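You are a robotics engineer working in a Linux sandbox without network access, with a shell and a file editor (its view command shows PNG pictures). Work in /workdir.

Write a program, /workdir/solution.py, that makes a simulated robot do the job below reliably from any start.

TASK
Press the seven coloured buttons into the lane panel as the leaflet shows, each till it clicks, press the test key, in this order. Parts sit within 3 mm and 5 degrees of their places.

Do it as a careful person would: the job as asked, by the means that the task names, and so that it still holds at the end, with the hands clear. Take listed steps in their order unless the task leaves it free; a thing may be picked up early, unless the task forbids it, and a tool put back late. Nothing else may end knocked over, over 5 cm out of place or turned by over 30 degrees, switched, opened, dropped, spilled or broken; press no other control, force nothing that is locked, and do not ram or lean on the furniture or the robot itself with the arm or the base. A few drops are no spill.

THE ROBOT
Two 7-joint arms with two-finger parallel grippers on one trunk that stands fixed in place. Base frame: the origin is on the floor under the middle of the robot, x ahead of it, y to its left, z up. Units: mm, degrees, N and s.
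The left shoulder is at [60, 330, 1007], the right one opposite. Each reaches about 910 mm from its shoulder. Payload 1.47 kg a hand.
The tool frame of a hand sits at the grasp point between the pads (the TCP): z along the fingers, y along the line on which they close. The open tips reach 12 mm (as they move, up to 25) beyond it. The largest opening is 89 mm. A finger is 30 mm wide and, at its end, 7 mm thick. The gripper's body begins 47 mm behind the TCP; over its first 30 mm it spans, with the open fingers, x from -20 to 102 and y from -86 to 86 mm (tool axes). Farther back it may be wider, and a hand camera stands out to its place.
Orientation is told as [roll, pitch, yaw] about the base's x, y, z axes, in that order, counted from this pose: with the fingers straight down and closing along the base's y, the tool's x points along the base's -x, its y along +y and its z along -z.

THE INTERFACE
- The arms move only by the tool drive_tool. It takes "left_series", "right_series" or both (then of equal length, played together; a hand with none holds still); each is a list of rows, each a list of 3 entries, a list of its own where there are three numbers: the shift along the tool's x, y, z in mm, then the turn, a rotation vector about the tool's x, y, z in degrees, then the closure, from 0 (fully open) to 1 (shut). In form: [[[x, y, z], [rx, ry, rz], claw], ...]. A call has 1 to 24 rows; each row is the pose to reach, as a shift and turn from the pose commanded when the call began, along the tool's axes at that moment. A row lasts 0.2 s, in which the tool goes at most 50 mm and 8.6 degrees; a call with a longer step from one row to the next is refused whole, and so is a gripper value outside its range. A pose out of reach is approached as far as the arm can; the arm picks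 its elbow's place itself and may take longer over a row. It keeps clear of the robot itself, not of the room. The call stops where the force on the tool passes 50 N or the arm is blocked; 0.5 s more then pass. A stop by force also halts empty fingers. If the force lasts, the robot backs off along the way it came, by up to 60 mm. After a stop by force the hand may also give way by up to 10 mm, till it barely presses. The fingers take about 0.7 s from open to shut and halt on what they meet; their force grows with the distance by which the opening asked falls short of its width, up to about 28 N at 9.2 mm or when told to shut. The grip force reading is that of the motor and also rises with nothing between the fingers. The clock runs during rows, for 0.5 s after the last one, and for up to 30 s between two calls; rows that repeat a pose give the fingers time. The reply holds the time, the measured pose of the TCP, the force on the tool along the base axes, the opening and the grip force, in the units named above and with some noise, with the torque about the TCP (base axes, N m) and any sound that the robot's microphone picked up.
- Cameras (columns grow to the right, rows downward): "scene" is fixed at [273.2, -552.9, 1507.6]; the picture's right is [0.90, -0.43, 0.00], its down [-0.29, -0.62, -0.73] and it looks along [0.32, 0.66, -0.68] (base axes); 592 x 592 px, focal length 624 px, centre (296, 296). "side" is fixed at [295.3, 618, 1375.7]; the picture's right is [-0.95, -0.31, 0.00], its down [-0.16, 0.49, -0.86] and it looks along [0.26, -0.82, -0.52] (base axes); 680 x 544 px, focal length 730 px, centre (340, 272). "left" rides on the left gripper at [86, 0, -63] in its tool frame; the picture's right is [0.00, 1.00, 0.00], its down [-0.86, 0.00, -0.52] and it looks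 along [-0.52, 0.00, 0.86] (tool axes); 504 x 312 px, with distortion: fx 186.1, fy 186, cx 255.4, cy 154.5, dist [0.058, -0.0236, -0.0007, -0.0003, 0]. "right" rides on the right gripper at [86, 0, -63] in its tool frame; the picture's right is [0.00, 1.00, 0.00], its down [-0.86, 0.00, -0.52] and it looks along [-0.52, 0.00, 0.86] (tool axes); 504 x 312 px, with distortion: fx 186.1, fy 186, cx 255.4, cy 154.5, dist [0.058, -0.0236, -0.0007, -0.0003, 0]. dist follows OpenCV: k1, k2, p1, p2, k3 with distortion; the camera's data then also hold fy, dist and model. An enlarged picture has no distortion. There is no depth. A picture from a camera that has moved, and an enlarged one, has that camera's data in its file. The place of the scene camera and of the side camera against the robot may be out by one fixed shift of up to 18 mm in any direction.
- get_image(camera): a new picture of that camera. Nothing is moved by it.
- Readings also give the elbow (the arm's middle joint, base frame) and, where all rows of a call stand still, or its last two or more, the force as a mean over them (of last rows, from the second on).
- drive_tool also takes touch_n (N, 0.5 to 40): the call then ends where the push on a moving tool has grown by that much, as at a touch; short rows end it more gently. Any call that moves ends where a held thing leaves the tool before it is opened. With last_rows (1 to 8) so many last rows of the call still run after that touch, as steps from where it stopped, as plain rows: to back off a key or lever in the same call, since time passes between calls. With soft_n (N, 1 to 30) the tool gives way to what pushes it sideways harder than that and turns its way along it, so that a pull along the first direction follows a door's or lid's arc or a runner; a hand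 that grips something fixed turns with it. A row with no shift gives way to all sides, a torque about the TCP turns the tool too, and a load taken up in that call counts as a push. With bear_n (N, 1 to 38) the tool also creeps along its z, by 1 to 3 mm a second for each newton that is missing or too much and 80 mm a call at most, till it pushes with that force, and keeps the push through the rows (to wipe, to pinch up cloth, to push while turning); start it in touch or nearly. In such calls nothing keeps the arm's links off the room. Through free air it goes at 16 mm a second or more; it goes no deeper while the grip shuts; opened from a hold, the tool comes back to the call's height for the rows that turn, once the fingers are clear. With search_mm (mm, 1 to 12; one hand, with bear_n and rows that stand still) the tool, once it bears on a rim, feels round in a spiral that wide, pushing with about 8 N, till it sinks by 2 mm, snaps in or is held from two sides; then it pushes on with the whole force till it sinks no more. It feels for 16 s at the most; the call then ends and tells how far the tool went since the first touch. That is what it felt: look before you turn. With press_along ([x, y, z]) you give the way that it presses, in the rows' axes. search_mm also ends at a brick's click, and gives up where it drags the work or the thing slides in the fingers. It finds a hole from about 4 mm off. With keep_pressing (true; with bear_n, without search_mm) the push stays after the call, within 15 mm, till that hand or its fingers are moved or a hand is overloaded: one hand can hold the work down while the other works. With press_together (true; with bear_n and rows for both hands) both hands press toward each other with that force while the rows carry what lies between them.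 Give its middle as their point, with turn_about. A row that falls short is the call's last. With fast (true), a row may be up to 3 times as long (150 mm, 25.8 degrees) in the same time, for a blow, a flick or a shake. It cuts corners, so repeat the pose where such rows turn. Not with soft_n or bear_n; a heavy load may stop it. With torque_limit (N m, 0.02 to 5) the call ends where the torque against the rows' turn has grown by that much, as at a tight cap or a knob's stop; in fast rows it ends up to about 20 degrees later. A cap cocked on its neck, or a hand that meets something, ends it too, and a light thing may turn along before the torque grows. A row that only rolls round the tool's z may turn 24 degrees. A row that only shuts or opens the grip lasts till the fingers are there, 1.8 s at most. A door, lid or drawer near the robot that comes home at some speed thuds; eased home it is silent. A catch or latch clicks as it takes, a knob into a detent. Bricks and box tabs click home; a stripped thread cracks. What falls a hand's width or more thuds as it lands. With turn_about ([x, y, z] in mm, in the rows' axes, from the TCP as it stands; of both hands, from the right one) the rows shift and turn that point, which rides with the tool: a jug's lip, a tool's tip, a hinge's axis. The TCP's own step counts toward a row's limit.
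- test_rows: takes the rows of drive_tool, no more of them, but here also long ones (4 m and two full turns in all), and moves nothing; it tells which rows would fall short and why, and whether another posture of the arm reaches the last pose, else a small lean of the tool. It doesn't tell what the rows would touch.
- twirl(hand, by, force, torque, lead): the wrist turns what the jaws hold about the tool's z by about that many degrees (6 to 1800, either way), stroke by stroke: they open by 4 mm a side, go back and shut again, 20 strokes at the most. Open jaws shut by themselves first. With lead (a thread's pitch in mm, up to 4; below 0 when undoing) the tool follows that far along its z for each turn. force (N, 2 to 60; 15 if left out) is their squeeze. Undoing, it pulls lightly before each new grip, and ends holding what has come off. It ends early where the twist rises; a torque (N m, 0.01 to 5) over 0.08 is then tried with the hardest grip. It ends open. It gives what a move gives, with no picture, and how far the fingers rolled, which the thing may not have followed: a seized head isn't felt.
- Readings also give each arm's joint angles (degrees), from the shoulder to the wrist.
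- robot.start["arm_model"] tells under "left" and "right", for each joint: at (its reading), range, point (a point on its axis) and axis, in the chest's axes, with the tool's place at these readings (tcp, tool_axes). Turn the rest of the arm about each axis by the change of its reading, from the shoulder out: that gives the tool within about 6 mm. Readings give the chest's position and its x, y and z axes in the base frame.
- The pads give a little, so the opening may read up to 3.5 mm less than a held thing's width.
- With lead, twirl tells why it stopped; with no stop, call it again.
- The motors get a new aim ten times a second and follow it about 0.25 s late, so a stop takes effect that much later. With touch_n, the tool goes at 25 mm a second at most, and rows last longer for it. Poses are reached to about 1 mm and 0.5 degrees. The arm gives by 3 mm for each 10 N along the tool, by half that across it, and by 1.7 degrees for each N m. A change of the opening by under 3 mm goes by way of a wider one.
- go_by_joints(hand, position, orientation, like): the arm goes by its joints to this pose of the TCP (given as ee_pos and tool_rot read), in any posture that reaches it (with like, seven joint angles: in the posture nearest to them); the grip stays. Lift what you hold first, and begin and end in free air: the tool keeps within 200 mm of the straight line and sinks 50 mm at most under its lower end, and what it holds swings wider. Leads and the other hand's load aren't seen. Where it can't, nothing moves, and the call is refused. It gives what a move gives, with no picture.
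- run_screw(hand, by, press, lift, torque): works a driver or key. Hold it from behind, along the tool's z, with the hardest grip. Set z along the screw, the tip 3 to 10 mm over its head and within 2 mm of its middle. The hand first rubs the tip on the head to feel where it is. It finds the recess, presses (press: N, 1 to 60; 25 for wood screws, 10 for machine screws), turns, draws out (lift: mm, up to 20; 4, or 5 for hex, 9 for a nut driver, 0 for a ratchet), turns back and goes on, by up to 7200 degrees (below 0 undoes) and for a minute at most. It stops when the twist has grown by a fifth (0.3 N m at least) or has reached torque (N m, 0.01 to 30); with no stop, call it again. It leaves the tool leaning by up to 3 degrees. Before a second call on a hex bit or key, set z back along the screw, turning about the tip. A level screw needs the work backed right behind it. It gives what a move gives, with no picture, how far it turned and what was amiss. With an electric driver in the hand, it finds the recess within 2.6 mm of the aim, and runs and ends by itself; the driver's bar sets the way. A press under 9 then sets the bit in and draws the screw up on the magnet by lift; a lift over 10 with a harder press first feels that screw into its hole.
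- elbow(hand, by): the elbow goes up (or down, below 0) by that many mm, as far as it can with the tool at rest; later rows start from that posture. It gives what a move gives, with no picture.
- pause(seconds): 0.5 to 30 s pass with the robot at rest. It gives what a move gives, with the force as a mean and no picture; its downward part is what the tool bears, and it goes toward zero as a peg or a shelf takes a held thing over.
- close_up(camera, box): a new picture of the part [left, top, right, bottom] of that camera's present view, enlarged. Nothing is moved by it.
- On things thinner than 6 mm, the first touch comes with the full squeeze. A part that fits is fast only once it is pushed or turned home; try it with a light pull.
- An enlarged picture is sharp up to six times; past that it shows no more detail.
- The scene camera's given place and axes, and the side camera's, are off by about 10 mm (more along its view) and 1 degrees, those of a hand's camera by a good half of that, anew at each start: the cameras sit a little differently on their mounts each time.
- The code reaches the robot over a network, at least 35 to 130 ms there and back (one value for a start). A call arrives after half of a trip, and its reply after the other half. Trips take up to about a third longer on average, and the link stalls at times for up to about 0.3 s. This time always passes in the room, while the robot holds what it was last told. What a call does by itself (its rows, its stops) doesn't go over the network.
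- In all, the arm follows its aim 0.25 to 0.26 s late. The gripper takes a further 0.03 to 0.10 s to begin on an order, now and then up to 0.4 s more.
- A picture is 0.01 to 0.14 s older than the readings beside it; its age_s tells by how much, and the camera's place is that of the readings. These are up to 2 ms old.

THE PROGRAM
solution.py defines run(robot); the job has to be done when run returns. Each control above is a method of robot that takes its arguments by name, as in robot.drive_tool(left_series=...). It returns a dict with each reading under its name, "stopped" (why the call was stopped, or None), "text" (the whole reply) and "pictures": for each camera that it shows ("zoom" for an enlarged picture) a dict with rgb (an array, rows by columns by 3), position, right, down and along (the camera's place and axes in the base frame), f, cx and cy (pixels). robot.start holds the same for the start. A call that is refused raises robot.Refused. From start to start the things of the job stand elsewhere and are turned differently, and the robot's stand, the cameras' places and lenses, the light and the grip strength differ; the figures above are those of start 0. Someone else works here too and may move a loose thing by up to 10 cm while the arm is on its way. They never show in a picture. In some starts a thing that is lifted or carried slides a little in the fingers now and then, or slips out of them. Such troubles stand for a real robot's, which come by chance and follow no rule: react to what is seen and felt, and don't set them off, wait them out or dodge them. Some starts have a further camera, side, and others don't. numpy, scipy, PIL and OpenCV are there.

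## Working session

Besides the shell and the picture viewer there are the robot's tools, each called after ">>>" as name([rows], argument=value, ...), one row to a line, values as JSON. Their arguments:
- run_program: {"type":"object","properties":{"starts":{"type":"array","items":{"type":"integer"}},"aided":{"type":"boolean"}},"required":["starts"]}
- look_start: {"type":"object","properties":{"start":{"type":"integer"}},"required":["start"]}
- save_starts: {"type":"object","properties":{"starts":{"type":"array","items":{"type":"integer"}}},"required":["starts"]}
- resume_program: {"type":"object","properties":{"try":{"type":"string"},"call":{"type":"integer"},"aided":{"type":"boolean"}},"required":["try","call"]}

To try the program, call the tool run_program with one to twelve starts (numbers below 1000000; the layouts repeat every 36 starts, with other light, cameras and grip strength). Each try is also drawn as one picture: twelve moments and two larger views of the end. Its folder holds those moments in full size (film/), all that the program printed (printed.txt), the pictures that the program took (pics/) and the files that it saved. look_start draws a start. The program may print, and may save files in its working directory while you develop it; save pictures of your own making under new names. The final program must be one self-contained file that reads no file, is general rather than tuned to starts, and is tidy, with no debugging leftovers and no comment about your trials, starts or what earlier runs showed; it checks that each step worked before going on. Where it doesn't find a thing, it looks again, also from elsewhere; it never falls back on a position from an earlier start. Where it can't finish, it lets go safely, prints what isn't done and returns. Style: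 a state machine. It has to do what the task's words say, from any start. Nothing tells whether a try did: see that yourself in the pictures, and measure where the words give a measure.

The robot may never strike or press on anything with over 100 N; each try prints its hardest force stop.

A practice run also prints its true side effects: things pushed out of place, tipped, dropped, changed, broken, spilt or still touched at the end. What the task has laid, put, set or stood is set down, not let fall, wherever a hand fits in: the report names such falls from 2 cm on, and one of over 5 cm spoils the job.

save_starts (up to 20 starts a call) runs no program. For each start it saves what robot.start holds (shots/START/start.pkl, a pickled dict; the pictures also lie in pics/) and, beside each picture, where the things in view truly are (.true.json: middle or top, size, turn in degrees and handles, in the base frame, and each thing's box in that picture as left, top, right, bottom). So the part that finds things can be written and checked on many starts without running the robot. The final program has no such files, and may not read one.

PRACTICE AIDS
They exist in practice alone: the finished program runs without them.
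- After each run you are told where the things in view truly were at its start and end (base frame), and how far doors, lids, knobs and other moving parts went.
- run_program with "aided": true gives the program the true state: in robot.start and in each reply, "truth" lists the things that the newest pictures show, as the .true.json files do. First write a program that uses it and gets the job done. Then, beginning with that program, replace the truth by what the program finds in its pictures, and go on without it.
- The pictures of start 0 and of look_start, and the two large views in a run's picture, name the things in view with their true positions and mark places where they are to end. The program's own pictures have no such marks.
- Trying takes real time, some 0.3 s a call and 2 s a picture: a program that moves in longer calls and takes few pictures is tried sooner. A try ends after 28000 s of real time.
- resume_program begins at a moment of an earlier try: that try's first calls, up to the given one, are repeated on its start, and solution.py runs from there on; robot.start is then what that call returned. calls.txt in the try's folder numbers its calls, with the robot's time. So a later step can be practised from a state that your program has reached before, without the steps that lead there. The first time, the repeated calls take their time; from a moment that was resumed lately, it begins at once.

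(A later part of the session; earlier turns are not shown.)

```bash
cd /workdir/mine; cat e_job.py; cat z_dev.py
```

```text
# ---------------------------------------------------------------- the job

class Job:
    """The state machine: each state is a method that returns the next one, or raises a Setback."""

    def __init__(self, robot):
        self.robot = robot
        self.hands = [Hand(robot, side) for side in ("left", "right")]
        self.hand = self.hands[0]
        self.world = self.board = None
        self.calibrated, self.seated, self.tested = False, 0, False
        self.tries = self.surveys = 0
        self.spots = []
        self.closeups = self.button = self.planner = self.plan = self.grip = None
        self.at_hole = False

    def run(self):
        state = self.find_panel
        while state:
            try:
                state = state()
            except (Setback, self.robot.Refused) as setback:
                print(f"{state.__name__}: {setback}")
                self.tries += 1
                state = self.recover if self.tries < PATIENCE else self.finish

    @property
    def colour(self):
        return COLOURS[self.seated]

    @property
    def hole(self):
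        return self.hand.panel @ shift(*HOLES[self.seated])

    # ------------------------------------------------------------ moves

    def route(self, hand, goal, points=EMPTY_HAND):
        routes = itertools.islice(self.world.routes(hand, hand.pose, goal, points), 4)
        return next((route for route in routes if hand.can_go(*route)), None)

    def travel(self, goal, points=EMPTY_HAND):
        """Move the working hand to a pose, round all that is in the way; tells whether there was a way."""
        route = self.route(self.hand, goal, points)
        if route:
            self.hand.go(*route)
        return bool(route)

    def park(self, hand):
        if distance(hand.pose, hand.home) > 20:
            aloft = shift(0, 0, max(0, hand.home[2, 3] - hand.pose[2, 3])) @ hand.pose
            with contextlib.suppress(Setback):
                hand.go(*self.route(hand, hand.home) or self.route(hand, aloft) or [aloft])
            if hand.pose[2, 3] < hand.home[2, 3] - 60:
                raise Setback(f"the {hand.side} hand cannot get away from the table")
            hand.go_home()

    def use(self, hand):
        for other in self.hands:
            if other is not hand:
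                self.park(other)
        self.hand = hand

    def by_preference(self):
        return sorted((hand for hand in self.hands if hand.panel is not None), key=lambda hand: hand is not self.hand)

    def view_from(self, target, directions, away, rolls, unobstructed=True):
        """Bring a camera to where it sees a target, along one of the directions: the earlier, the better."""
        directions = [direction for direction in directions if not unobstructed or self.world.sees(target - away * direction, target)]
        for hand in self.by_preference():
            options = [(hand.strain(pose := hand.viewpoint(target, direction, away, roll)) + rank / 4, pose)
                       for (rank, direction), roll in itertools.product(enumerate(directions), rolls)]
            poses = [pose for cost, pose in sorted(options, key=lambda option: option[0]) if cost < 12 and self.world.room(hand, [pose]) > 15]
            for pose in filter(hand.can_go, poses[:3] + poses[3::max(1, len(poses) // 6)]):
                self.use(hand)
                if self.travel(pose):
                    return True
        return False

    def withdraw(self):
        """Back away from whatever the hand is close to."""
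        hand = self.hand
        if self.world.room(hand, [hand.pose]) < 30:
            ways = backed(hand.pose), shift(0, 0, HOVER) @ hand.pose
            hand.go(max(ways, key=lambda pose: min(self.world.room(hand, [pose]), hand.slack(pose), 5)), step=15)

    def release(self):
        self.hand.ease()
        self.hand.set_gap(WORK_GAP)
        self.hand.go(backed(self.hand.pose), step=12)

    def press(self, point, beyond, force):
        """Press on a point of the panel with the shut fingertips; what was heard, and how far short of it they stayed."""
        for hand in self.by_preference():
            for _, tool in self.world.holds(hand, FINGERTIPS, hand.panel @ shift(*point))[:4]:
                self.use(hand)
                if self.travel(backed(tool)):
                    hand.set_gap(0)
                    hand.settle(backed(tool, 22))
                    hand.feel(backed(tool, -beyond), force, 1.5)
                    result = hand.heard, -within(tool, hand.pose[:3, 3])[2]
                    hand.go(backed(tool), step=15)
                    hand.set_gap(WORK_GAP)
                    return result
        raise Setback("the panel is out of reach")

    # ------------------------------------------------------------ getting to know the place

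    def find_panel(self):
        facing = turn([0, -PANEL_LEAN, 0]) @ turn([0, 0, -90])
        for lean_x, lean_y in ((0, -25), (0, -10), (22, -25), (-22, -25), (0, -40)):
            views = []
            for hand in self.hands:
                pose = frame(attitude(lean_x, lean_y, hand.coordinates(hand.pose)[5]), hand.pose[:3, 3])
                if hand.can_go(pose):
                    hand.go(pose)
                views.append(hand.look())
            for yaw in (0, 15, -15, 30, -30):
                planes = [frame(turn([0, 0, yaw]) @ facing) @ shift(0, 0, -away) for away in range(180, 641, 12)]
                score, panel = max((find_panel(view, [shift(*view.eye) @ plane for plane in planes], (450, 350)) for view in views),
                                   key=lambda found: found[0])
                if score > .75:
                    self.world = World(panel)
                    return self.calibrate
        raise Setback("the panel is not in sight")

    def panel_views(self, hand):
        """Views of the panel from directions as unlike as the arm allows, and where each shows it."""
        def unlikeness(option):
            return min((angle(option[0], done[0]) + abs(option[1] - done[1]) / 5 for done in taken), default=-option[0][2])

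        options = [(sightline(pitch, azimuth), roll) for pitch, azimuth in ((20, 0), (58, 0), (35, 40), (35, -40), (55, 35), (55, -35), (40, 0))
                   for roll in (45, 90, 135, 180, 225)]
        taken, views, poses = [], [], []
        while options and len(views) < 4:
            options.sort(key=unlikeness)
            option = options.pop()
            panel = self.world.panel
            pose = hand.viewpoint(panel[:3, 3], option[0], 240, option[1])
            if hand.strain(pose) < 6 and self.world.room(hand, [pose]) > 25 and hand.can_go(pose) and self.travel(pose):
                view = hand.look(panel[:3, 3], 150)
                score, seen = find_panel(view, [panel @ shift(0, 0, height) for height in range(-48, 49, 8)], (220, 140))
                if score > .62:
                    taken, views, poses = [*taken, option], [*views, view], [*poses, seen]
                    self.world = self.world if any(other.panel is not None for other in self.hands) or len(views) > 1 else World(seen)
        spread = max((angle(a[0], b[0]) for a, b in itertools.combinations(taken, 2)), default=0)
        return (views, poses) if len(views) >= 3 and spread > 25 else None

    def calibrate(self):
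        for hand in sorted(self.hands, key=lambda hand: hand.slack(shift(0, 0, 150) @ frame(DOWN, self.world.panel[:3, 3])), reverse=True):
            if hand.panel is None:
                self.use(hand)
                if seen := self.panel_views(hand):
                    hand.mount, hand.panel = calibrate(*seen)
                    self.world = World(hand.panel)
        if not self.by_preference():
            raise Setback("the panel cannot be measured")
        self.calibrated = True
        return self.survey

    def survey(self):
        """Look over the table for the leaflet's board, the holder and the buttons; each time from another side."""
        world, views = self.world, []
        slant = turn(((0, 0, 0), (0, -20, 0), (22, 0, 0), (-22, 0, 0))[self.surveys % 4])
        self.surveys += 1
        for x, y, pitch in STATIONS:
            directions = [slant @ sightline(pitch, 0), sightline(pitch + 15, 0)]
            if self.view_from(apply(world.site, [x, y, 0]), directions, 335, (160 if pitch else 90,), unobstructed=False):
                views.append(self.hand.look().without_fingers())
        if len(views) < 3:
            raise Setback("the table cannot be looked over")
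        if self.board is None:
            self.board = find_board(views, world.board)
            world.solids["board"] = self.board, BOARD, 0
        if (holder := find_holder(views, world.site)) is not None:
            world.solids["holder"] = holder, HOLDER, 0
        elif world.solids["holder"][1] != HOLDER:
            raise Setback("the holder is not in sight")
        self.spots = merged(spot for view in views for spot in spots(view, world.site) if world.sees(view.eye, spot.place))
        return self.locate

    # ------------------------------------------------------------ one button

    def locate(self):
        """Look closely at the likeliest spots until the wanted button is recognised."""
        def promise(spot):
            spare = spot is not next(other for other in self.spots if other.colour == spot.colour) or spot.colour not in COLOURS[self.seated:]
            return spot.strength * (1 if spot.colour == self.colour else .4 * spare)

        world = self.world
        self.tries += 1
        for spot in sorted(self.spots, key=promise, reverse=True)[:3]:
            if promise(spot) < .12:
                break
            world.loose = [other.place for other in self.spots if other.strength > .3]
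            directions = [sightline(pitch, azimuth + 45 * self.surveys) for pitch in (35, 20) for azimuth in range(-90, 270, 45)]
            if not self.view_from(spot.place, directions, 175, range(45, 316, 45)):
                continue
            closeup = Closeup(self.hand.look(spot.place, 45), spot.place)
            on_holder = (np.abs(within(world.solids["holder"][0], spot.place)) < np.add(HOLDER, 15)).all()
            button = recognise(closeup, spot, world.table, (0, 6, 2 * HOLDER[2]) if on_holder else (0,))
            self.spots = [other for other in self.spots if np.linalg.norm(other.place - spot.place) > 18]
            if button.support > SURE and button.colour == self.colour:
                world.loose = [other.place for other in self.spots if other.strength > .3]
                self.closeups, self.button = [closeup], button.pose
                return self.choose
            if button.support > SURE:
                self.spots = merged([*self.spots, Spot(1.5, spot.place, button.colour or spot.colour)])
        raise Setback(f"the {self.colour} button is not in sight")

    def lifted(self, hand, take):
        return max(shift(0, 0, LIFT) @ take, backed(take), key=lambda pose: min(self.world.room(hand, [pose]), hand.slack(pose), 2))

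    def before(self, plan):
        return shift(*HOVER * (UP if plan.follow else plan.hand.panel[:3, 2])) @ plan.put

    def workable(self, plan):
        hand, lifted = plan.hand, self.lifted(plan.hand, plan.take)
        there = next(self.world.routes(hand, hand.pose, backed(plan.take)), None)
        on = there and next(self.world.routes(hand, lifted, self.before(plan), loaded_hand(plan.grip)), None)
        return on and hand.can_go(*there, plan.take, lifted, *on, plan.put)

    def choose(self):
        """Choose the hand, the grip and where to put the button."""
        self.planner = Planner(self.world, self.by_preference(), HOLES[self.seated])
        for follow in range(3):
            plans = sorted(self.planner.carries(self.button, follow), key=lambda plan: plan.cost + 7 * (plan.hand is not self.hand))
            self.plan = next(filter(self.workable, plans[:6] + plans[6::max(1, len(plans) // 12)]), None)
            if self.plan and self.plan.hand is not self.hand:
                self.use(self.plan.hand)
                self.spots = merged([*self.spots, Spot(2, apply(self.button, 6 * UP), self.colour)])
                return self.locate
            if self.plan:
                return self.approach
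        raise Setback(f"there is no way to take the {self.colour} button")

    def approach(self):
        """Hover before the button and see that it is still as it was."""
        hand, plan = self.hand, self.plan
        if not self.travel(backed(plan.take)):
            raise Setback(f"there is no way to the {self.colour} button")
        place = self.button[:3, 3]
        closeup = Closeup(hand.look(place, 35), place)
        button = best_sighting([self.closeups[0], closeup], [self.button], self.world.table)
        if button.support < SURE:
            raise Setback(f"the {self.colour} button is no longer where it was")
        changed = distance(button.pose, self.button) > 4 or angle(button.pose[:3, 2], self.button[:3, 2]) > 6
        self.button = button.pose
        self.tries += changed
        return self.choose if changed else self.grasp

    def grasp(self):
        hand, plan = self.hand, self.plan
        take = aligned(plan.take @ plan.grip, self.button) @ np.linalg.inv(plan.grip)
        hand.settle(backed(take, 30))
        if hand.feel(take, 5, 3):
            raise Setback(f"the fingers met something at the {self.colour} button")
        hand.settle(take)
        self.grip = np.linalg.inv(hand.pose) @ aligned(hand.pose @ plan.grip, self.button)
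        self.grip[1, 3] = 0
        hand.set_gap(0)
        if not hand.holding:
            raise Setback(f"the fingers missed the {self.colour} button")
        hand.go(self.lifted(hand, hand.pose), step=12)
        return self.carry

    def carry(self):
        """Bring the button before its place, and see how it sits in the fingers."""
        hand, plan = self.hand, self.plan
        self.at_hole = not plan.follow
        if not self.travel(self.before(plan), loaded_hand(self.grip)):
            raise Setback(f"there is no way on with the {self.colour} button")
        if not hand.holding:
            raise Setback(f"the {self.colour} button slipped out")
        return self.set_down if plan.follow else self.insert

    def set_down(self):
        hand, plan = self.hand, self.plan
        button = in_fingers(hand.look(apply(hand.pose, self.grip[:3, 3]), 35), hand.pose @ self.grip)
        grip = np.linalg.inv(hand.pose) @ button.pose
        target = plan.put @ plan.grip
        put = min(aligned(plan.put @ grip, target) @ np.linalg.inv(grip), plan.put, key=lambda pose: self.world.room(hand, [pose]) < 1)
        hand.settle(shift(0, 0, 8) @ put)
        if not hand.feel(shift(0, 0, -7) @ put, 2.5, .8):
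            raise Setback(f"the {self.colour} button did not meet the table")
        self.spots = merged([*self.spots, Spot(2, apply(hand.pose @ grip, 6 * UP), self.colour)])
        self.release()
        return self.locate

    def insert(self):
        """Feel the stem into the hole, then push till it clicks."""
        hand = self.hand
        view = hand.look((apply(hand.pose, self.grip[:3, 3]) + self.hole[:3, 3]) / 2, 48)
        self.grip = np.linalg.inv(hand.pose) @ in_fingers(view, hand.pose @ self.grip).pose
        hole = fit([view], circles([np.zeros(3)], RING), self.hole, np.array([2, 2, 0, 0, 0, 0]), (3, 1.5, .7))
        seat = aligned(hand.pose @ self.grip, hole)
        if self.world.room(hand, [seat @ shift(0, 0, 8) @ np.linalg.inv(self.grip)]) < 0:
            raise Setback(f"the {self.colour} button has slid too far in the fingers")

        def tool(offset, height):
            return seat @ shift(*offset[:2], height) @ np.linalg.inv(self.grip)

        def height():
            return within(hole, apply(hand.pose, self.grip[:3, 3]))[2]

        for offset in (np.zeros(3), *circle(2, 6)[0][[0, 3, 5, 2, 1, 4]]):
            hand.settle(tool(offset, 23))
            hand.feel(tool(offset, 10), 5, 1)
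            if not hand.holding:
                raise Setback(f"the {self.colour} button slipped out")
            if height() < 13:
                hand.feel(tool(offset, -6), 16, 1.5)
                clicked = "snap" in hand.heard and height() < 3
                self.release()
                return self.advance if clicked else self.check_hole
            hand.go(shift(*6 * hole[:3, 2]) @ hand.pose)
        raise Setback(f"the {self.colour} button does not go into its hole")

    def check_hole(self):
        """After a push without a click, or a loss on the way: if the button is in its hole, press it home."""
        self.at_hole = False
        directions = [sightline(pitch, azimuth) for pitch, azimuth in ((25, 0), (35, 30), (35, -30), (40, 0))]
        if not self.view_from(self.hole[:3, 3], directions, 175, range(45, 316, 45), unobstructed=False):
            raise Setback("the hole cannot be looked at")
        closeup = Closeup(self.hand.look(self.hole[:3, 3], 40), self.hole[:3, 3])
        sightings = [sight([closeup], self.hole @ shift(0, 0, height), (.7, .7, 2, 3, 3, 0), head_outline) for height in range(0, 17, 4)]
        if max(sighting.support for sighting in sightings) < SURE:
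            return self.survey
        heard, short = self.press(HOLES[self.seated] + 18.5 * UP, 6, 16)
        if "snap" not in heard and short > 1.5:
            self.at_hole = True
            raise Setback(f"the {self.colour} button does not go home")
        return self.advance

    def advance(self):
        self.world.solids[self.colour] = self.hole @ shift(0, 0, 5), (0, 0, 2), 12
        self.seated += 1
        self.tries, self.at_hole = 0, False
        return self.locate if self.seated < len(COLOURS) else self.test

    def test(self):
        self.tested = "click" in self.press(KEY, 6, 7)[0]
        if not self.tested:
            raise Setback("the test key did not click")
        return self.finish

    # ------------------------------------------------------------ when things go wrong, and the end

    def put_aside(self):
        """Set the held button on a free place of the table, upright if that can be done."""
        hand = self.hand
        self.at_hole = False
        for follow in (1, 2):
            for cost, put in self.planner.puts(hand, self.grip, follow)[:4]:
                self.plan = Plan(cost, hand, self.grip, hand.pose, put, follow)
                if self.travel(self.before(self.plan), loaded_hand(self.grip)):
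                    return self.set_down
        for place in self.planner.places:
            axes = attitude(0, 0, hand.coordinates(hand.pose)[5])
            way = axes @ self.grip[:3, 2]
            origin = resting(angle(way, UP), heading(way), place, self.world.table)[:3, 3] - axes @ self.grip[:3, 3]
            self.plan = Plan(0, hand, self.grip, hand.pose, frame(axes, origin), 2)
            if self.travel(self.before(self.plan), loaded_hand(self.grip)):
                return self.set_down
        raise Setback(f"there is no place for the {self.colour} button")

    def recover(self):
        hand = self.hand
        hand.wait(1)
        if not self.calibrated:
            return self.calibrate if self.by_preference() else self.find_panel
        if not hand.holding:
            hand.set_gap(WORK_GAP)
        self.withdraw()
        if hand.holding:
            return self.put_aside
        if self.seated == len(COLOURS):
            return self.test
        return self.check_hole if self.at_hole else self.survey

    def finish(self):
        """Let go, take the hands away and tell what is left."""
        with contextlib.suppress(Setback, self.robot.Refused):
            if self.hand.holding:
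                self.put_aside()()
        for hand in self.hands if self.world else ():
            with contextlib.suppress(Setback, self.robot.Refused):
                self.park(hand)
        left = [f"the {colour} button" for colour in COLOURS[self.seated:]] + ["the test key"] * (not self.tested)
        print("Not done: " + ", ".join(left) if left else "All seven buttons clicked home and the test key is pressed.")


def run(robot):
    Job(robot).run()


# ======== dev wrapper
import time,pickle,traceback,builtins
np.set_printoptions(precision=1,suppress=True,linewidth=200)
LOG=open('log.txt','w'); TR={}; NOW=[0]; DATA=[]; NC=[0]; JOB=[None]
def log(*a): builtins.print(*a,file=LOG,flush=True)
def print(*a):
    log('!!',*a)
    if 'done' in a[0] or 'All seven' in a[0]: builtins.print(*a)
import re,collections
TESTS=collections.Counter(); JL=[]; LAST=[None]
_cg=Hand.can_go
def cg(h,*p): LAST[0]=[h.coordinates(q) for q in (h.pose,*p)]; return _cg(h,*p)
Hand.can_go=cg
class Spy:
    def __init__(s,r): s.r=r; s.start=r.start; s.Refused=r.Refused; s.upd(r.start)
    def upd(s,r):
        NOW[0]=r.get('t',NOW[0])
        for t in r.get('truth',[]):
            TR[t['name']]=t
    def __getattr__(s,n):
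        def f(**k):
            r=getattr(s.r,n)(**k); NC[0]+=1; s.upd(r)
            st=r.get('stopped') or ''
            if (st and 'as much as was asked' not in st) or r.get('heard') not in(None,'snap','click'): log('     call',NC[0],n,st[:110],'heard',r.get('heard'))
            if n=='test_rows' and 'fall short' in r['text']:
                why=re.sub(r'.*?row \d+: ([^;(]*).*',r'\1',r['text'],flags=re.S); TESTS[list(k)[0][0]+' '+why]+=1
                JL.append((NC[0],'fail',list(k)[0][:-7],why,LAST[0]))
            if n in('drive_tool','go_by_joints'):
                for h in JOB[0].hands:
                    if h.side+'_series' in k or k.get('hand')==h.side: JL.append((NC[0],n,h.side,r[h.side+'_joint angles'],r[h.side+'_ee_pos'],r[h.side+'_tool_rot'],r[h.side+'_elbow']))
            if n=='close_up':
                h=[h for h in JOB[0].hands if h.side==k['camera']][0]
                DATA.append(dict(tag=STATE[0],call=NC[0],side=h.side,pic=r['pictures']['zoom'],pose=h.pose.copy(),mount=h.mount.copy(),panel=h.panel,truth=dict(TR),seated=JOB[0].seated,grip=JOB[0].grip))
            return r
        return f
STATE=['']
def tcol(j): return TR.get(COLOURS[min(j.seated,6)]+' lane button')
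def wrap_state(n):
    f=getattr(Job,n)
    def g(j):
        STATE[0]=n; t=time.process_time(); log(f'[{NC[0]} {NOW[0]:.0f}s] {n} {COLOURS[min(j.seated,6)]} {j.hand.side} tries {j.tries}')
        try: r=f(j)
        finally:
            if TESTS: log('     tests failed',dict(TESTS)); TESTS.clear()
        if n=='find_panel': log('   panel',j.world.panel[:3,3])
        if n=='calibrate':
            for h in j.hands:
                if h.panel is not None: log('  ',h.side,'key',apply(h.panel,[90,-30,4]),TR.get('test key',{}).get('centre'),'tilt',round(angle(h.panel[:3,2],UP),2),round(heading(-h.panel[:3,2]),2),'mount',h.mount[:3,3],turn_vector(h.mount[:3,:3]))
        if n=='survey':
            W=j.world; log('   board',within(W.site,j.board[:3,3]),round(heading(j.board[:3,1])-90),'true',within(W.site,TR['leaflet']['centre']) if 'leaflet' in TR else None,TR.get('leaflet',{}).get('yaw'),'holder',W.solids['holder'][0][:3,3],round(heading(W.solids['holder'][0][:3,0])),TR.get('button holder',{}).get('centre'))
            log('   spots',[(s.colour,round(float(s.strength),2),s.place[:2].round().astype(int).tolist()) for s in j.spots[:14]])
        if n in('locate','approach') and tcol(j): log('   err',j.button[:3,3]-tcol(j)['centre'],'tilt',tcol(j)['tilt'])
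        if n=='choose' and j.plan: p=j.plan; log('   plan',p.hand.side,'follow',p.follow,'cost',round(p.cost),'take',p.hand.coordinates(p.take),'put',p.hand.coordinates(p.put),'grip',p.grip[:3,3])
        if n=='grasp': log('   gap',j.hand.gap,'grip',j.grip[:3,3])
        if time.process_time()-t>8: log('   cpu',round(time.process_time()-t))
        return r
    g.__name__=n; setattr(Job,n,g)
for n in 'find_panel calibrate survey locate choose approach grasp carry set_down insert check_hole advance test put_aside recover finish'.split(): wrap_state(n)
def wrap_fn(n,show):
    f=globals()[n]
    def g(*a,**k):
        r=f(*a,**k); log('    ',n,*show(r,*a)); return r
    globals()[n]=g
wrap_fn('best_sighting',lambda r,*a:(r.colour,round(float(r.support),2),r.pose[:3,3],'tilt',round(angle(r.pose[:3,2],UP)),round(heading(r.pose[:3,2]))))
def _sf(r,v,e):
    h=JOB[0].hand; t=tcol(JOB[0])
    return (round(float(r.support),2),within(h.pose,r.pose[:3,3]),'exp',within(h.pose,e[:3,3]),'true',within(h.pose,t['centre']) if t else None,'swivel',round(angle(r.pose[:3,2],e[:3,2]),1))
wrap_fn('in_fingers',_sf)
_fp=find_panel
def find_panel(v,p,h):
    r=_fp(v,p,h); TESTS[f'fp{r[0]:.2f}']+=1; return r
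_feel=Hand.feel
def feel(h,pose,force,step):
    e0=h.pose.copy(); r=_feel(h,pose,force,step); j=JOB[0]
    log('     feel',force,r,'rest',within(pose,h.pose[:3,3]),'F',h.force@h.pose[:3,:3],h.heard,('hole',within(j.hole,apply(h.pose,j.grip[:3,3]))) if STATE[0]=='insert' else ''); return r
Hand.feel=feel
_route=Job.route
def route(j,h,goal,points=EMPTY_HAND):
    r=_route(j,h,goal,points)
    if r is None: log('     no route',h.side,h.coordinates(h.pose),h.coordinates(goal),'rooms',round(j.world.room(h,[h.pose],points),1),round(j.world.room(h,[goal],points),1))
    return r
Job.route=route
def run(robot):
    t=time.time()
    try:
        JOB[0]=Job(Spy(robot)); JOB[0].run()
    except Exception: log(traceback.format_exc()); raise
    finally:
        pickle.dump(DATA,open('data.pkl','wb')); pickle.dump(JL,open('joints.pkl','wb')); log('END',NOW[0],'calls',NC[0],'real',round(time.time()-t),'cpu',round(time.process_time()))
```

```bash
cd /workdir/mine; cat b_vision.py c_things.py
```

```text
# ---------------------------------------------------------------- pictures

def blur(image, sigma):
    return cv2.GaussianBlur(np.float32(image), (0, 0), sigma)


def sample(image, pixels):
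    """The colours of an image at a grid of pixels; NaN outside it."""
    return cv2.remap(image, pixels.astype(np.float32), None, cv2.INTER_LINEAR, borderValue=[np.nan] * 3)


class View:
    """A picture and the pose of the camera that took it."""

    def __init__(self, picture, mount=np.eye(4)):
        axes = Rotation.from_matrix(np.c_[picture["right"], picture["down"], picture["along"]]).as_matrix()
        self.nominal = frame(axes, picture["position"])
        self.camera = self.nominal @ mount
        self.lens = np.array([[picture["f"], 0, picture["cx"] - .5], [0, picture["f"], picture["cy"] - .5], [0, 0, 1]])
        self.image = np.asarray(picture["rgb"], np.float32) + 12

    @property
    def eye(self):
        return self.camera[:3, 3]

    def project(self, points, camera=None):
        seen = within(self.camera if camera is None else camera, points) @ self.lens.T
        return seen[..., :2] / np.maximum(seen[..., 2:], 1)

    def scale(self, point):
        """Pixels to a millimetre at a point."""
        return self.lens[0, 0] / max(within(self.camera, point)[2], 50)

    def without_fingers(self):
        """Blanks the wedge at the foot of the picture that the hand itself fills."""
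        rows, columns = np.indices(self.image.shape[:2])
        right, down = (columns - self.lens[0, 2]) / self.lens[0, 0], (rows - self.lens[1, 2]) / self.lens[1, 1]
        self.image[(down > .02) & (np.abs(right) < .25 + 1.3 * down) | (down > .6)] = np.nan
        return self

    def flatten(self, plane, half, pitch):
        """The log of the picture as it falls on a plane, and the matrix from those pixels to the base frame."""
        to_base = plane @ shift(-half[0], -half[1], 0) @ np.diag([pitch, pitch, 1, 1])
        size = [int(2 * h / pitch) + 1 for h in half]
        grid = np.dstack([*np.meshgrid(*map(np.arange, size)), np.zeros(size[::-1])])
        sigma = .4 * pitch * self.scale(plane[:3, 3])
        return np.log(sample(blur(self.image, sigma) if sigma > 1.5 else self.image, self.project(apply(to_base, grid)))), to_base

    def contour(self, outline, pose):
        """The points of a model's outline, with their pixels and normals in the picture."""
        points, tangents = outline(within(pose, self.eye))
        pixels = self.project(apply(pose, points))
        along = self.project(apply(pose, points + tangents * .01)) - pixels
        return points, pixels, along[:, ::-1] * [1, -1] / (np.linalg.norm(along, axis=1, keepdims=True) + 1e-12)

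    def edges(self, outline, pose, reach):
        """The edges that lie within `reach` mm of an outline: its points, their pixels, normals and weights."""
        points, pixels, normals = self.contour(outline, pose)
        reach = max(reach * self.scale(pose[:3, 3]), 2)
        steps = np.arange(-math.ceil(reach) - 3, math.ceil(reach) + 3.1, .5)
        lines = pixels[:, None] + steps[:, None] * normals[:, None]
        profile = sum(sample(self.image, lines + side * normals[:, None, ::-1] * [1, -1]) for side in (-1.5, 0, 1.5))
        profile /= np.nan_to_num(profile, nan=384).mean((1, 2), keepdims=True)
        slope = np.nan_to_num(np.linalg.norm(gaussian_filter1d(profile, 2, axis=1, order=1), axis=2))
        inner = slope[:, 1:-1]
        peaks = (inner > slope[:, :-2]) & (inner >= slope[:, 2:]) & (np.abs(steps[1:-1]) <= reach)
        best = (peaks * np.sqrt(inner) * np.exp(-(steps[1:-1] / reach) ** 2)).argmax(1)
        before, top, after = (slope[np.arange(len(best)), best + k] for k in range(3))
        offsets = steps[best + 1] + .25 * (after - before) / np.maximum(2 * top - before - after, 1e-9)
        found = points, pixels + offsets[:, None] * normals, normals, top ** 2 / (top ** 2 + .006 ** 2)
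        return [part[peaks.any(1)] for part in found]

    def misses(self, edges, pose, camera=None):
        points, pixels, normals, weights = edges
        return ((self.project(apply(pose, points), camera) - pixels) * normals).sum(1) * weights


def fit(views, outline, pose, leeway, reaches):
    """Move a model onto the edges in the views; `leeway` is how far it may well be off, in its own mm and degrees."""
    def moved(change):
        return pose @ nudge(change * leeway)

    def misses(change):
        trial = moved(change)
        return np.concatenate([view.misses(edges, trial) for view, edges in zip(views, found)])

    change = np.zeros(6)
    for reach in reaches:
        found = [view.edges(outline, moved(change), reach) for view in views]
        miss = misses(change)
        slopes = np.column_stack([(misses(change + step) - miss) * 1e3 for step in np.eye(6) * 1e-3])
        step = np.zeros(6)
        for _ in range(4):
            trusted = slopes.T / (1 + ((miss + slopes @ step) / (.5 + reach)) ** 2)
            step = -np.linalg.solve(trusted @ slopes + np.eye(6), trusted @ miss + change)
        change += step
    return moved(change)


def circles(middles, radius):
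    """The outline of equal circles in a plane."""
    points, tangents = circle(radius)
    return lambda eye: (np.vstack([points + middle for middle in middles]), np.vstack([tangents] * len(middles)))


def match(view, planes, half, pattern):
    """The best likeness to a pattern of brightness (3 mm a pixel) on any of the planes, and its pose there."""
    results = []
    for plane in planes:
        flat, to_base = view.flatten(plane, half, 3)
        grey = flat.mean(2)
        grain = np.indices(grey.shape).sum(0) % 2 * np.where(np.isfinite(grey), .02, .3)
        scores = cv2.matchTemplate(np.float32(np.nan_to_num(grey, nan=4.7) + grain), blur(pattern, 1), cv2.TM_CCOEFF_NORMED)
        _, score, _, corner = cv2.minMaxLoc(scores)
        middle = corner + np.subtract(pattern.shape[::-1], 1) / 2
        results.append((score, frame(plane[:3, :3], apply(to_base, [*middle, 0]))))
    return max(results, key=lambda result: result[0])


def pattern_grid(half_x, half_y):
    return np.dstack(np.meshgrid(np.arange(-half_x, half_x + 1, 3), np.arange(-half_y, half_y + 1, 3)))


def spotted(grid, middles, radius):
    return np.linalg.norm(grid[:, :, None] - middles[:, :2], axis=3).min(2) < radius


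# ---------------------------------------------------------------- panel, holder and leaflet

def find_panel(view, planes, half):
    """How well the panel's seven dark rings show on the best of the given planes, and the panel's pose."""
    score, pose = match(view, planes, half, ~spotted(pattern_grid(120, 57), HOLES, RING))
    return score, fit([view], circles(HOLES, RING), pose, np.array([20, 20, 20, 3, 3, 3]), (4, 3, 2, 1, 1))


def calibrate(views, poses):
    """The camera's true seat on its mount and the panel's pose, from views that show the panel at the given poses."""
    found = [view.edges(circles(HOLES, RING), pose, 1) for view, pose in zip(views, poses)]

    def solution(change):
        return nudge(change[:6] * [6, 6, 6, 1, 1, 1]), poses[0] @ nudge(change[6:] * [30, 30, 30, 5, 5, 5])

    def misses(change):
        mount, panel = solution(change)
        return np.concatenate([view.misses(edges, panel, view.nominal @ mount) for view, edges in zip(views, found)] + [change])

    result = least_squares(misses, least_squares(misses, np.zeros(12)).x, loss="cauchy", f_scale=.5)
    if np.percentile(np.abs(result.fun), 80) > 1:
        raise Setback("the views of the panel do not agree")
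    return solution(result.x)


def find_holder(views, site):
    """The pose of the dark block's middle, or None."""
    grid = pattern_grid(120, 72)
    pattern = (np.abs(grid) > HOLDER[:2]).any(2) - .7 * spotted(grid, POCKETS, 9)

    def search(view, middle, yaws, half):
        return *match(view, [middle @ spin(0, 0, yaw) for yaw in yaws], half, pattern), view

    top = site @ shift(-50, -230, 2 * HOLDER[2])
    score, pose, view = max((search(view, top, range(-90, 90, 10), (260, 260)) for view in views), key=lambda found: found[0])
    if score < .6:
        return None
    pose = search(view, pose, range(-6, 7, 2), (140, 90))[1]
    return fit([view], circles(POCKETS, 9), pose, np.array([5, 5, 0, 0, 0, 2]), (7, 4, 2)) @ shift(0, 0, -HOLDER[2])


def find_board(views, board):
    """The pose of the leaflet's board, among the planes board(away, yaw): where the views' print coincides."""
    def pairs(place, width):
        greys = [view.flatten(board(*place), (BOARD[0], width), 4)[0].mean(2) for view in views]
        prints = [np.tanh((blur(grey, .7) - blur(grey, 1.6)) / .03) for grey in greys]
        return np.array([a * b for a, b in itertools.combinations(prints, 2)])

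    def discord(place):
        return -np.nansum(pairs(place, 240))

    rough = min(itertools.product(range(80, 300, 8), range(-20, 21, 5)), key=discord)
    options = {"xatol": .3, "fatol": 10, "initial_simplex": np.add(rough, [(0, 0), (4, 0), (0, 2)])}
    place = minimize(discord, rough, method="Nelder-Mead", options=options).x
    products = pairs(place, 480)[:, :, 10:]
    printed = np.nansum(products - .5 * np.abs(products) - .02, axis=(0, 2))
    middle = np.convolve(printed, np.ones(BOARD[1] // 2 - 2), "same").argmax()
    return board(*place) @ shift(0, 4 * middle - 480, 0)


# ---------------------------------------------------------------- buttons

def table_colour(logs):
    """The log colour of the bright, grey part of a picture."""
    pixels = logs[np.isfinite(logs[..., 0])]
    colourful = np.ptp(pixels, axis=1)
    grey = pixels[colourful <= max(.15, np.percentile(colourful, 20))]
    return np.median(grey[grey.mean(1) >= np.median(grey.mean(1))], axis=0)


def likeness(tints):
    """For log colours relative to the table's, how like each cap they are (0 to 1, along the last axis)."""
    off = tints[..., None, :] - np.log(list(TINTS.values()))
    shade = off @ SHADE
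    hue = ((off - shade[..., None] * SHADE) ** 2).sum(-1)
    return np.nan_to_num(np.exp(-(hue / .13 ** 2 + (shade / [.2 if name == "white" else .4 for name in COLOURS]) ** 2) / 2))


class Spot(NamedTuple):
    """A place on the table where a button seems to be."""
    strength: float
    place: np.ndarray
    colour: str


def spots(view, site):
    """The patches on the table that have a cap's size and colour and stand out from what is round them."""
    flat, to_base = view.flatten(site @ shift(10, -140, 22), (330, 440), 2.5)
    tints = flat - table_colour(flat)
    bare = (np.ptp(tints, axis=2) < .12) & (tints.mean(2) > -.35)
    light = blur(np.where(bare, tints.mean(2), 0), 10) / (blur(bare, 10) + .01)
    maps = np.float32(likeness(tints - light[..., None]))
    offsets = np.moveaxis(np.indices((19, 19)) - 9, 0, 2) * 2.5

    def mean_near(offset, radius):
        disc = np.linalg.norm(offsets - offset, axis=2) < radius
        return cv2.filter2D(maps, -1, disc / disc.sum())

    beside = np.sort([mean_near(offset, 4) for offset in circle(19, 8)[0][:, :2]], axis=0)
    strength = mean_near(0, 11) - beside[-2]
    peaks = np.argwhere((strength == cv2.dilate(strength, np.ones((11, 11)))) & (strength > .1))
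    return [Spot(strength[row, column, kind], apply(to_base, [column, row, 0]), COLOURS[kind]) for row, column, kind in peaks]


def merged(found):
    """One spot for all of a colour at a place, the strongest first."""
    found, result = sorted(found, key=lambda spot: -spot.strength), []
    while found:
        same = [spot.colour == found[0].colour and np.linalg.norm(spot.place - found[0].place) < 18 for spot in found]
        strengths, places, _ = zip(*itertools.compress(found, same))
        result.append(Spot(strengths[0] + sum(strengths[1:2]) / 2, np.average(places, 0, strengths), found[0].colour))
        found = [spot for spot, taken in zip(found, same) if not taken]
    return sorted(result, key=lambda spot: -spot.strength)


def in_sight(points, eye):
    """Which points of a button are not hidden by the button itself from an eye."""
    rays = points[:, None] + np.geomspace(.5, 36, 20)[:, None] * (eye - points)[:, None] / np.linalg.norm(eye)
    return (np.hypot(rays[..., 0], rays[..., 1]) > np.interp(rays[..., 2], *PROFILE.T[::-1], 0, 0) - .4).all(1)


def button_outline(eye):
    """The silhouette of a button and the edges of its ring, as seen from an eye in its own frame."""
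    ring, round_ring = circle(1, 48)
    radii, heights = PROFILE.T
    outward, upward = np.diff(heights), -np.diff(radii)
    lever = outward * radii[1:] - upward * (eye[2] - heights[1:])
    facing = outward[:, None] * (ring @ eye) > lever[:, None]
    shown = (facing[1:] != facing[:-1]) | (facing[1:] & (np.abs(heights[1:-1, None] - 1.5) < 2))
    points = [(ring * radii[1:-1, None, None] + UP * heights[1:-1, None, None])[shown]]
    tangents = [round_ring[shown.nonzero()[1]]]
    for band, side in itertools.product(np.flatnonzero(np.abs(lever) < outward * math.hypot(*eye[:2])), (1, -1)):
        azimuth = math.atan2(eye[1], eye[0]) + side * math.acos(lever[band] / outward[band] / math.hypot(*eye[:2]))
        a, b = PROFILE[band:band + 2] @ [[math.cos(azimuth), math.sin(azimuth), 0], UP]
        count = round(np.linalg.norm(b - a) / 1.4)
        points.append(a + np.outer(np.linspace(0, 1, 2 * count + 1)[1::2], b - a))
        tangents.append(np.tile(unit(b - a), (count, 1)))
    points, tangents = np.vstack(points), np.vstack(tangents)
    shown = in_sight(points, eye)
    return points[shown], tangents[shown]


def head_outline(eye):
    """The same for a button whose stem is in a hole."""
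    points, tangents = button_outline(eye)
    return points[points[:, 2] > 1], tangents[points[:, 2] > 1]


def button_skin(eye):
    """Points on the side of a button that is in view."""
    ring = circle(1, 24)[0]
    bands = np.array([(5, 17, 78), (9, 16, 63), (11.6, 13, 0), (11.6, 9, 0), (11.6, 5, 0), (10, 0, -90), (8, -5, 0), (8, -12, 0), (4, -18, -90)])
    points = np.vstack([ring * radius + UP * height for radius, height, _ in bands])
    normals = np.vstack([ring * math.cos(slope) + UP * math.sin(slope) for slope in np.radians(bands[:, 2])])
    return points[(normals @ unit(eye) > .25) & in_sight(points, eye)]


class Closeup:
    """A view prepared for weighing poses of a button near a place."""

    def __init__(self, view, place):
        self.view, self.scale = view, view.scale(place)
        logs = np.log(view.image)
        self.likes = np.float32(likeness(logs - table_colour(logs[::4, ::4])))
        smooth = blur(logs, max(.8, .22 * self.scale))
        slopes = (cv2.Sobel(smooth, -1, 1, 0) + 1j * cv2.Sobel(smooth, -1, 0, 1)) * self.scale / 8
        self.sharp = np.float32(np.dstack([(slopes ** 2).real.sum(2), (slopes ** 2).imag.sum(2), (np.abs(slopes) ** 2).sum(2)]))
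        self.soft = blur(self.sharp, .6 * self.scale)

    def support(self, field, pose, shifts=np.zeros((1, 2)), outline=button_outline):
        """For each shift in the picture, the length of the outline along which edges run, and its whole length."""
        _, pixels, normals = self.view.contour(outline, pose)
        crowding = np.exp(-((pixels[:, None] - pixels) ** 2).sum(2) / (1.7 * self.scale) ** 2).sum(1)
        cosine, sine, power = np.moveaxis(sample(field, pixels + shifts[:, None]), 2, 0)
        right, down = np.float32(normals.T)
        along = np.nan_to_num((cosine * (right ** 2 - down ** 2) + sine * 2 * right * down) / (power + .035 ** 2))
        return along @ (3 / crowding), (3 / crowding).sum()

    def hues(self, pose, shifts=np.zeros((1, 2))):
        """For each shift and colour, how many points of the cap show it less those of the stem that do; and the cap's count."""
        points = button_skin(within(pose, self.view.eye))
        pixels = np.clip(self.view.project(apply(pose, points)) + shifts[:, None], 0, np.subtract(self.likes.shape[1::-1], 1)).astype(int)
        cap = points[:, 2] > 3
        signs = np.where(cap[:, None], 1, [-1.5 * (name not in ("white", "black")) for name in COLOURS])
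        return (self.likes[pixels[..., 1], pixels[..., 0]] * signs).sum(1), cap.sum()

    def guesses(self, poses, colour, reach=14):
        """Each pose moved, at its height, to where it suits the picture best, with its merit."""
        ticks = np.arange(-reach, reach + .1, 1.4) * self.scale
        shifts = np.array(list(itertools.product(ticks, ticks)))
        for pose in poses:
            (borne, length), (hues, count) = self.support(self.soft, pose, shifts), self.hues(pose, shifts)
            merit = borne - .3 * length + .5 * (hues[:, COLOURS.index(colour)] - .2 * count)
            pixel = self.view.project(pose[:3, 3]) + shifts[merit.argmax()]
            ray = self.view.camera[:3, :3] @ np.linalg.solve(self.view.lens, [*pixel, 1])
            yield merit.max(), frame(pose[:3, :3], self.view.eye + ray * (pose[2, 3] - self.view.eye[2]) / ray[2])


class Sighting(NamedTuple):
    """A button's pose, how well its outline (in sum, and as a share in the worst view) and its colour are borne out."""
    pose: np.ndarray
    shape: float
    support: float
    hue: float
    colour: str | None

    @property
    def merit(self):
        return self.shape + .5 * self.hue


def sight(closeups, guess, leeway, outline=button_outline):
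    """A guess at a button's pose, fitted to the views and judged by them."""
    pose = fit([closeup.view for closeup in closeups], outline, guess, np.array(leeway), (3, 2, 1.2, .7, .5))
    borne, length = np.array([np.r_[closeup.support(closeup.sharp, pose, outline=outline)] for closeup in closeups]).T
    hues, count = map(sum, zip(*(closeup.hues(pose) for closeup in closeups)))
    colour = COLOURS[hues.argmax()] if hues.max() > 2 + .08 * count else None
    return Sighting(pose, (borne - .3 * length).sum(), (borne / length).min(), hues.max() - .2 * count, colour)


def best_sighting(closeups, guesses, table):
    """The guess that suits the views best, taken as upright or flat on the table where it may be."""
    best = max((sight(closeups, guess, (4, 4, 4, 6, 6, 0)) for guess in guesses), key=lambda sighting: sighting.merit)
    for tilt, leeway in ((0, (4, 4, .3, 0, 0, 0)), (90, (.3, 4, 4, 6, 0, 0))):
        flat = resting(tilt, heading(best.pose[:3, 2]), apply(best.pose, 9 * UP), table)
        if angle(flat[:3, 2], best.pose[:3, 2]) < 12 and distance(flat, best.pose) < 4:
            flat = sight(closeups, flat, leeway)
            best = flat if flat.merit > .75 * best.merit else best
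    return best


def recognise(closeup, spot, table, heights):
    """The button near a spot, however it rests on the table or at heights above it."""
    plumb = [resting(tilt, 0, spot.place, table + height) for tilt in (0, 180) for height in heights]
    leaning = [resting(tilt, azimuth, spot.place, table + height)
               for tilt in (90, 125, 153) for azimuth in range(0, 360, 15) for height in heights[::2]]
    guesses = [*closeup.guesses(plumb, spot.colour), *sorted(closeup.guesses(leaning, spot.colour), key=lambda guess: -guess[0])[:5]]
    return best_sighting([closeup], [pose for _, pose in guesses], table)


def in_fingers(view, expected):
    """The held button's pose: it may have slid or swivelled between the pads since it was as expected."""
    closeup = Closeup(view, expected[:3, 3])
    guesses = [expected @ shift(across, 0, 9 - slide) @ spin(0, swivel, 0) @ shift(0, 0, -9)
               for across, slide, swivel in itertools.product((0, -4, 4), (0, 4), (0, -14, 14))]
    sightings = [sight([closeup], guess, (1, 1, .7, 1, 5, 0)) for guess in guesses]
    best = max(sightings, key=lambda sighting: sighting.shape)
    return best if best.shape > 1.1 * sightings[0].shape else sightings[0]
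```

```bash
cd /workdir/mine; cat sm.py lg.sh jl.py sw.py t_plan.py t_rec.py lib.py dv.py t47.py; ls /workdir /workdir/tries 2>/dev/null; nproc
```

```text
import sys,glob,re,collections
for f in sorted(glob.glob(f'/workdir/runs/{sys.argv[1]}_*/log.txt')):
    L=open(f).read().split('\n'); print('==',f.split('/')[-2],L[-2][:80])
    ev=[];call=''
    for l in L:
        if l.startswith('['): call=l.split()[0][1:]; st=l.split()[2]
        if l.startswith('!!') and 'All seven' not in l: ev.append(call+':'+l[3:].replace(' button','').replace(' the ',' ')[:60])
        elif l.strip().startswith('call '): ev.append('<'+l.strip()[5:].replace('drive_tool','').replace('stopped in row','r')[:90]+'>')
        elif l.startswith('[') and st in('set_down','put_aside','check_hole'): ev.append(call+':'+st)
        elif 'feel 5 True' in l and st=='insert': ev.append('rim')
        elif 'Traceback' in l: ev.append('CRASH '+L[-4])
    print('  ',' | '.join(ev)[:int(sys.argv[2]) if len(sys.argv)>2 else 900])
    b=[l for l in L if l.startswith('   board')]
    if b and len(sys.argv)>3: print(b[0][:90])
#!/bin/bash
# lg.sh run start from to
awk -v a=$3 -v b=$4 '/^\[/{c=substr($1,2)+0} c>=a&&c<=b' /workdir/runs/$1_start$2/log.txt | cut -c1-${5:-210}
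import pickle,sys,numpy as np
np.set_printoptions(precision=0,suppress=True,linewidth=200)
J=pickle.load(open(f'/workdir/runs/{sys.argv[1]}_start{sys.argv[2]}/joints.pkl','rb'))
for j in J:
    if int(sys.argv[3])<=j[0]<=int(sys.argv[4]):
        if j[1]=='fail': print(j[0],'FAIL',j[2],j[3],j[4][-1])
        else: print(j[0],j[1][:2],j[2][0],np.array(j[3]),np.array(j[4]),np.array(j[5]),np.array(j[6]))
from lib import *
st=pickle.load(open('/workdir/shots/4/start.pkl','rb'))
def fk(side,q):
    m=st['arm_model'][side]; T=np.eye(4); pts=[]
    for p,a,at,qq in zip(m['point'],m['axis'],m['at'],q):
        pts.append(apply(T,p)); T=T@shift(*p)@spin(*(np.array(a)*(qq-at)))@shift(*-np.array(p))
    return np.array(pts)+st['chest position']
def swivel(side,q):
    P=fk(side,q); n=unit(P[5]-P[0]); e=P[3]-P[0]; e=e-e@n*n; up=unit(UP-UP@n*n)
    return math.degrees(math.atan2(np.cross(up,e)@n,up@e))*(1 if side=='right' else -1)
if __name__=='__main__':
  fs=sorted(glob.glob(f'/workdir/runs/{sys.argv[1]}_*/joints.pkl'))[:8]; ims=[]
  for f in fs:
    J=[j for j in pickle.load(open(f,'rb')) if j[1]!='fail']; x=np.array([j[0] for j in J])*3; im=np.full((140,1400,3),255,np.uint8)
    for v in(-180,-90,0,90): cv2.line(im,(0,int(70-v*.38)),(1400,int(70-v*.38)),(0,0,0) if v==-180 else (210,210,210))
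    for y,c,w in[([j[3][k] for j in J],c,1) for k,c in((0,(255,0,0)),(2,(255,150,0)),(4,(0,160,0)),(5,(0,180,255)))]+[([swivel(j[2],j[3]) for j in J],(0,0,0),2)]:
        cv2.polylines(im,[np.c_[x,70-np.array(y)*.38].astype(np.int32)],False,c,w,cv2.LINE_AA)
    for j in J:
        if j[2]=='left': cv2.circle(im,(j[0]*3,3),2,(0,0,255),-1)
    ims.append(im)
  mont(ims,1,labels=[f.split('/')[-2] for f in fs])
from lib import *
import glob,types
def truth(s):
    T={}
    for f in glob.glob(f'/workdir/shots/{s}/pics/*.true.json'):
        for t in json.load(open(f))['things']: T[t['name']]=t
    return T
def setup(s):
    T=truth(s); key=np.array(T['test key']['centre']); P=frame(FACE,key+FACE@[-90,30,-4])
    st=pickle.load(open(f'/workdir/shots/{s}/start.pkl','rb')); robot=types.SimpleNamespace(start=st)
    hands=[Hand(robot,k) for k in('left','right')]
    for h in hands: h.panel=P
    W=World(P)
    W.solids['holder']=(frame(turn([0,0,0]),[key[0]-46,key[1]-180,752]),HOLDER,0)
    B={}
    for c in COLOURS:
        t=T[c+' lane button']; az={3:132,8:187,22:-161}.get(s,0)
        B[c]=frame(turn([0,0,az])@turn([0,t['tilt'],0]),t['centre'])
    W.solids['board']=(W.board(max([120]+[within(W.site,b[:3,3])[0]+(50 if s==8 else 35) for b in B.values()]),0)@shift(0,-100,0),BOARD,0)
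    return W,hands,B
def plan(W,hands,hole,b):
    pl=Planner(W,hands,hole)
    for follow in (0,1,2):
        ps=sorted(pl.carries(b,follow),key=lambda p:p.cost)
        if ps: return ps
    return []
if __name__=='__main__':
  for s in map(int,sys.argv[1:]):
    W,hands,B=setup(s); out=[]
    for i,c in enumerate(COLOURS):
        W.loose=[B[k][:3,3] for k in COLOURS[i+1:]]
        t=time.time(); ps=plan(W,hands,HOLES[i],B[c]); t=time.time()-t
        if not ps: out.append(f'{c}: NONE {within(W.site,B[c][:3,3])} {t:.1f}')
        else:
            p=ps[0]; out.append(f'{p.hand.side[0]}{p.follow} {p.cost:.0f} l{angle(p.take[:3,2],-UP):.0f} {t:.1f}s')
        W.solids[c]=(W.panel@shift(*HOLES[i])@shift(0,0,5),(0,0,2),12)
    print(s,' | '.join(out),flush=True)
from lib import *
rng=np.random.default_rng(0)
items=[]
for s in sys.argv[1].split(','):
    D=load(s)
    for d in D:
        if d['tag'] in('locate','approach'):
            v=View(d['pic'],d['mount']); best=None
            for c in COLOURS:
                t=d['truth'].get(c+' lane button')
                if t:
                    e=np.linalg.norm(v.project(np.array(t['centre']))-[252,156])/v.scale(np.array(t['centre']))
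                    if e<22 and t['centre'][2]<790: best=(c,t)
            items.append((s,d['call'],d['tag'],v,best))
        if d['tag'] in('insert','set_down'):
            v=View(d['pic'],d['mount']); S=in_fingers(v,d['pose']@d['grip']); t=d['truth'][COLOURS[d['seated']]+' lane button']
            e=within(d['pose'],S.pose[:3,3])-within(d['pose'],t['centre']); dt=angle(S.pose[:3,2],UP)-t['tilt']
            if np.abs(e).max()>1.3 or abs(dt)>2: print('held',s,d['call'],e,round(dt,1),round(float(S.support),2))
good=[];bad=[]
for s,call,tag,v,b in items:
    if b:
        c,t=b; P=np.r_[t['centre'][:2]+rng.normal(0,4,2),762]
    else:
        ray=v.camera[:3,:3]@np.linalg.solve(v.lens,[252,156,1]); P=v.eye+ray*(762-v.eye[2])/ray[2]; c='black'
    t0=time.time(); S=recognise(Closeup(v,P),Spot(1,P,c),740,(0,6,24)); t0=time.time()-t0
    if b:
        e=S.pose[:3,3]-t['centre']; dt=angle(S.pose[:3,2],UP)-t['tilt']; good.append(S.support)
        if np.abs(e).max()>1.6 or abs(dt)>4 or S.colour!=c: print(s,call,tag,c,S.colour,e,round(dt),t['tilt'],round(float(S.support),2),round(t0,1))
    else: bad.append((round(float(S.support),2),S.colour))
print(len(good),np.sort(good)[:8],sorted(bad,key=lambda x:-x[0])[:10])
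from dv import *
import time,json
exec(''.join(open('/workdir/mine/'+f).read() for f in('a_head.py','b_vision.py','c_things.py','d_motion.py')))
np.set_printoptions(precision=2,suppress=True,linewidth=200)
FACE=turn([0,-55,0])@turn([0,0,-90])
def undist(p):
    if 'dist' not in p: return p
    K=np.array([[p['f'],0,p['cx']-.5],[0,p['fy'],p['cy']-.5],[0,0,1]])
    return dict(p,rgb=cv2.undistort(p['rgb'],K,np.array(p['dist'])))
def draw(v,outline,pose,col=(255,255,0),im=None):
    im=np.nan_to_num(v.image-12).astype(np.uint8).copy() if im is None else im
    for u in v.contour(outline,pose)[1]:
        if np.abs(u).max()<3000: cv2.circle(im,tuple(np.round(u*16).astype(int).tolist()),12,col,-1,cv2.LINE_AA,4)
    return im
import pickle,glob,sys,numpy as np,cv2
def load(s):
    f=sorted(glob.glob(f'/workdir/runs/*_start{s}/data.pkl'))[-1] if '/' not in str(s) else s
    return pickle.load(open(f,'rb'))
def mont(ims,cols,out='/workdir/mine/m.png',w=None,labels=None):
    res=[]
    for i,im in enumerate(ims):
        im=np.ascontiguousarray(im)
        if im.ndim==2: im=np.dstack([im]*3)
        im=im.astype(np.uint8)
        if w: im=cv2.resize(im,(w,int(im.shape[0]*w/im.shape[1])),interpolation=cv2.INTER_AREA if w<im.shape[1] else cv2.INTER_CUBIC)
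        else: im=im.copy()
        if labels: cv2.putText(im,str(labels[i]),(3,12),cv2.FONT_HERSHEY_SIMPLEX,.42,(255,0,255),1,cv2.LINE_AA)
        res.append(im)
    W=max(i.shape[1] for i in res);H=max(i.shape[0] for i in res)
    rows=(len(res)+cols-1)//cols
    M=np.zeros((H*rows,W*cols,3),np.uint8)
    for k,i in enumerate(res): M[k//cols*H:k//cols*H+i.shape[0],k%cols*W:k%cols*W+i.shape[1]]=i
    cv2.imwrite(out,M[...,::-1])
STARTS=[36,39,44,47,58,41,50,31415,15,500011,29,13,20]
from t_plan import *
W,hands,B=setup(11); h=hands[1]
W.solids['board']=(W.site@shift(214.9,-51.8,131.9)@spin(0,0,11)@spin(0,-63,0),BOARD,0); W.loose=[b[:3,3] for k,b in B.items() if k not in('red','white')]
a=frame(attitude(0,0,195),[630,-50,821]); put=frame(attitude(0,-55,150),[555.5,230.7,874.6]); g=shift(*40*W.panel[:3,2])@put; pts=loaded_hand(grip(0,0,19.5))
r=next(W.routes(h,a,g,pts)); print([h.coordinates(p) for p in r])
way=[pose for x,y in itertools.pairwise([a,*r]) for pose in h.between(x,y,36)+[y]]
for i,p in enumerate(way[:14]): print(i+1,h.coordinates(p),round(W.room(h,[p],pts),1))
from sw import *
for q in([-97,-44,127,101,26,32,22],[-98,-47,146,84,29,56,-20]): print(fk('right',q).round(),swivel('right',q))
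/workdir:
__pycache__
mine
pics
runs
shots
solution.py
start0
2
```

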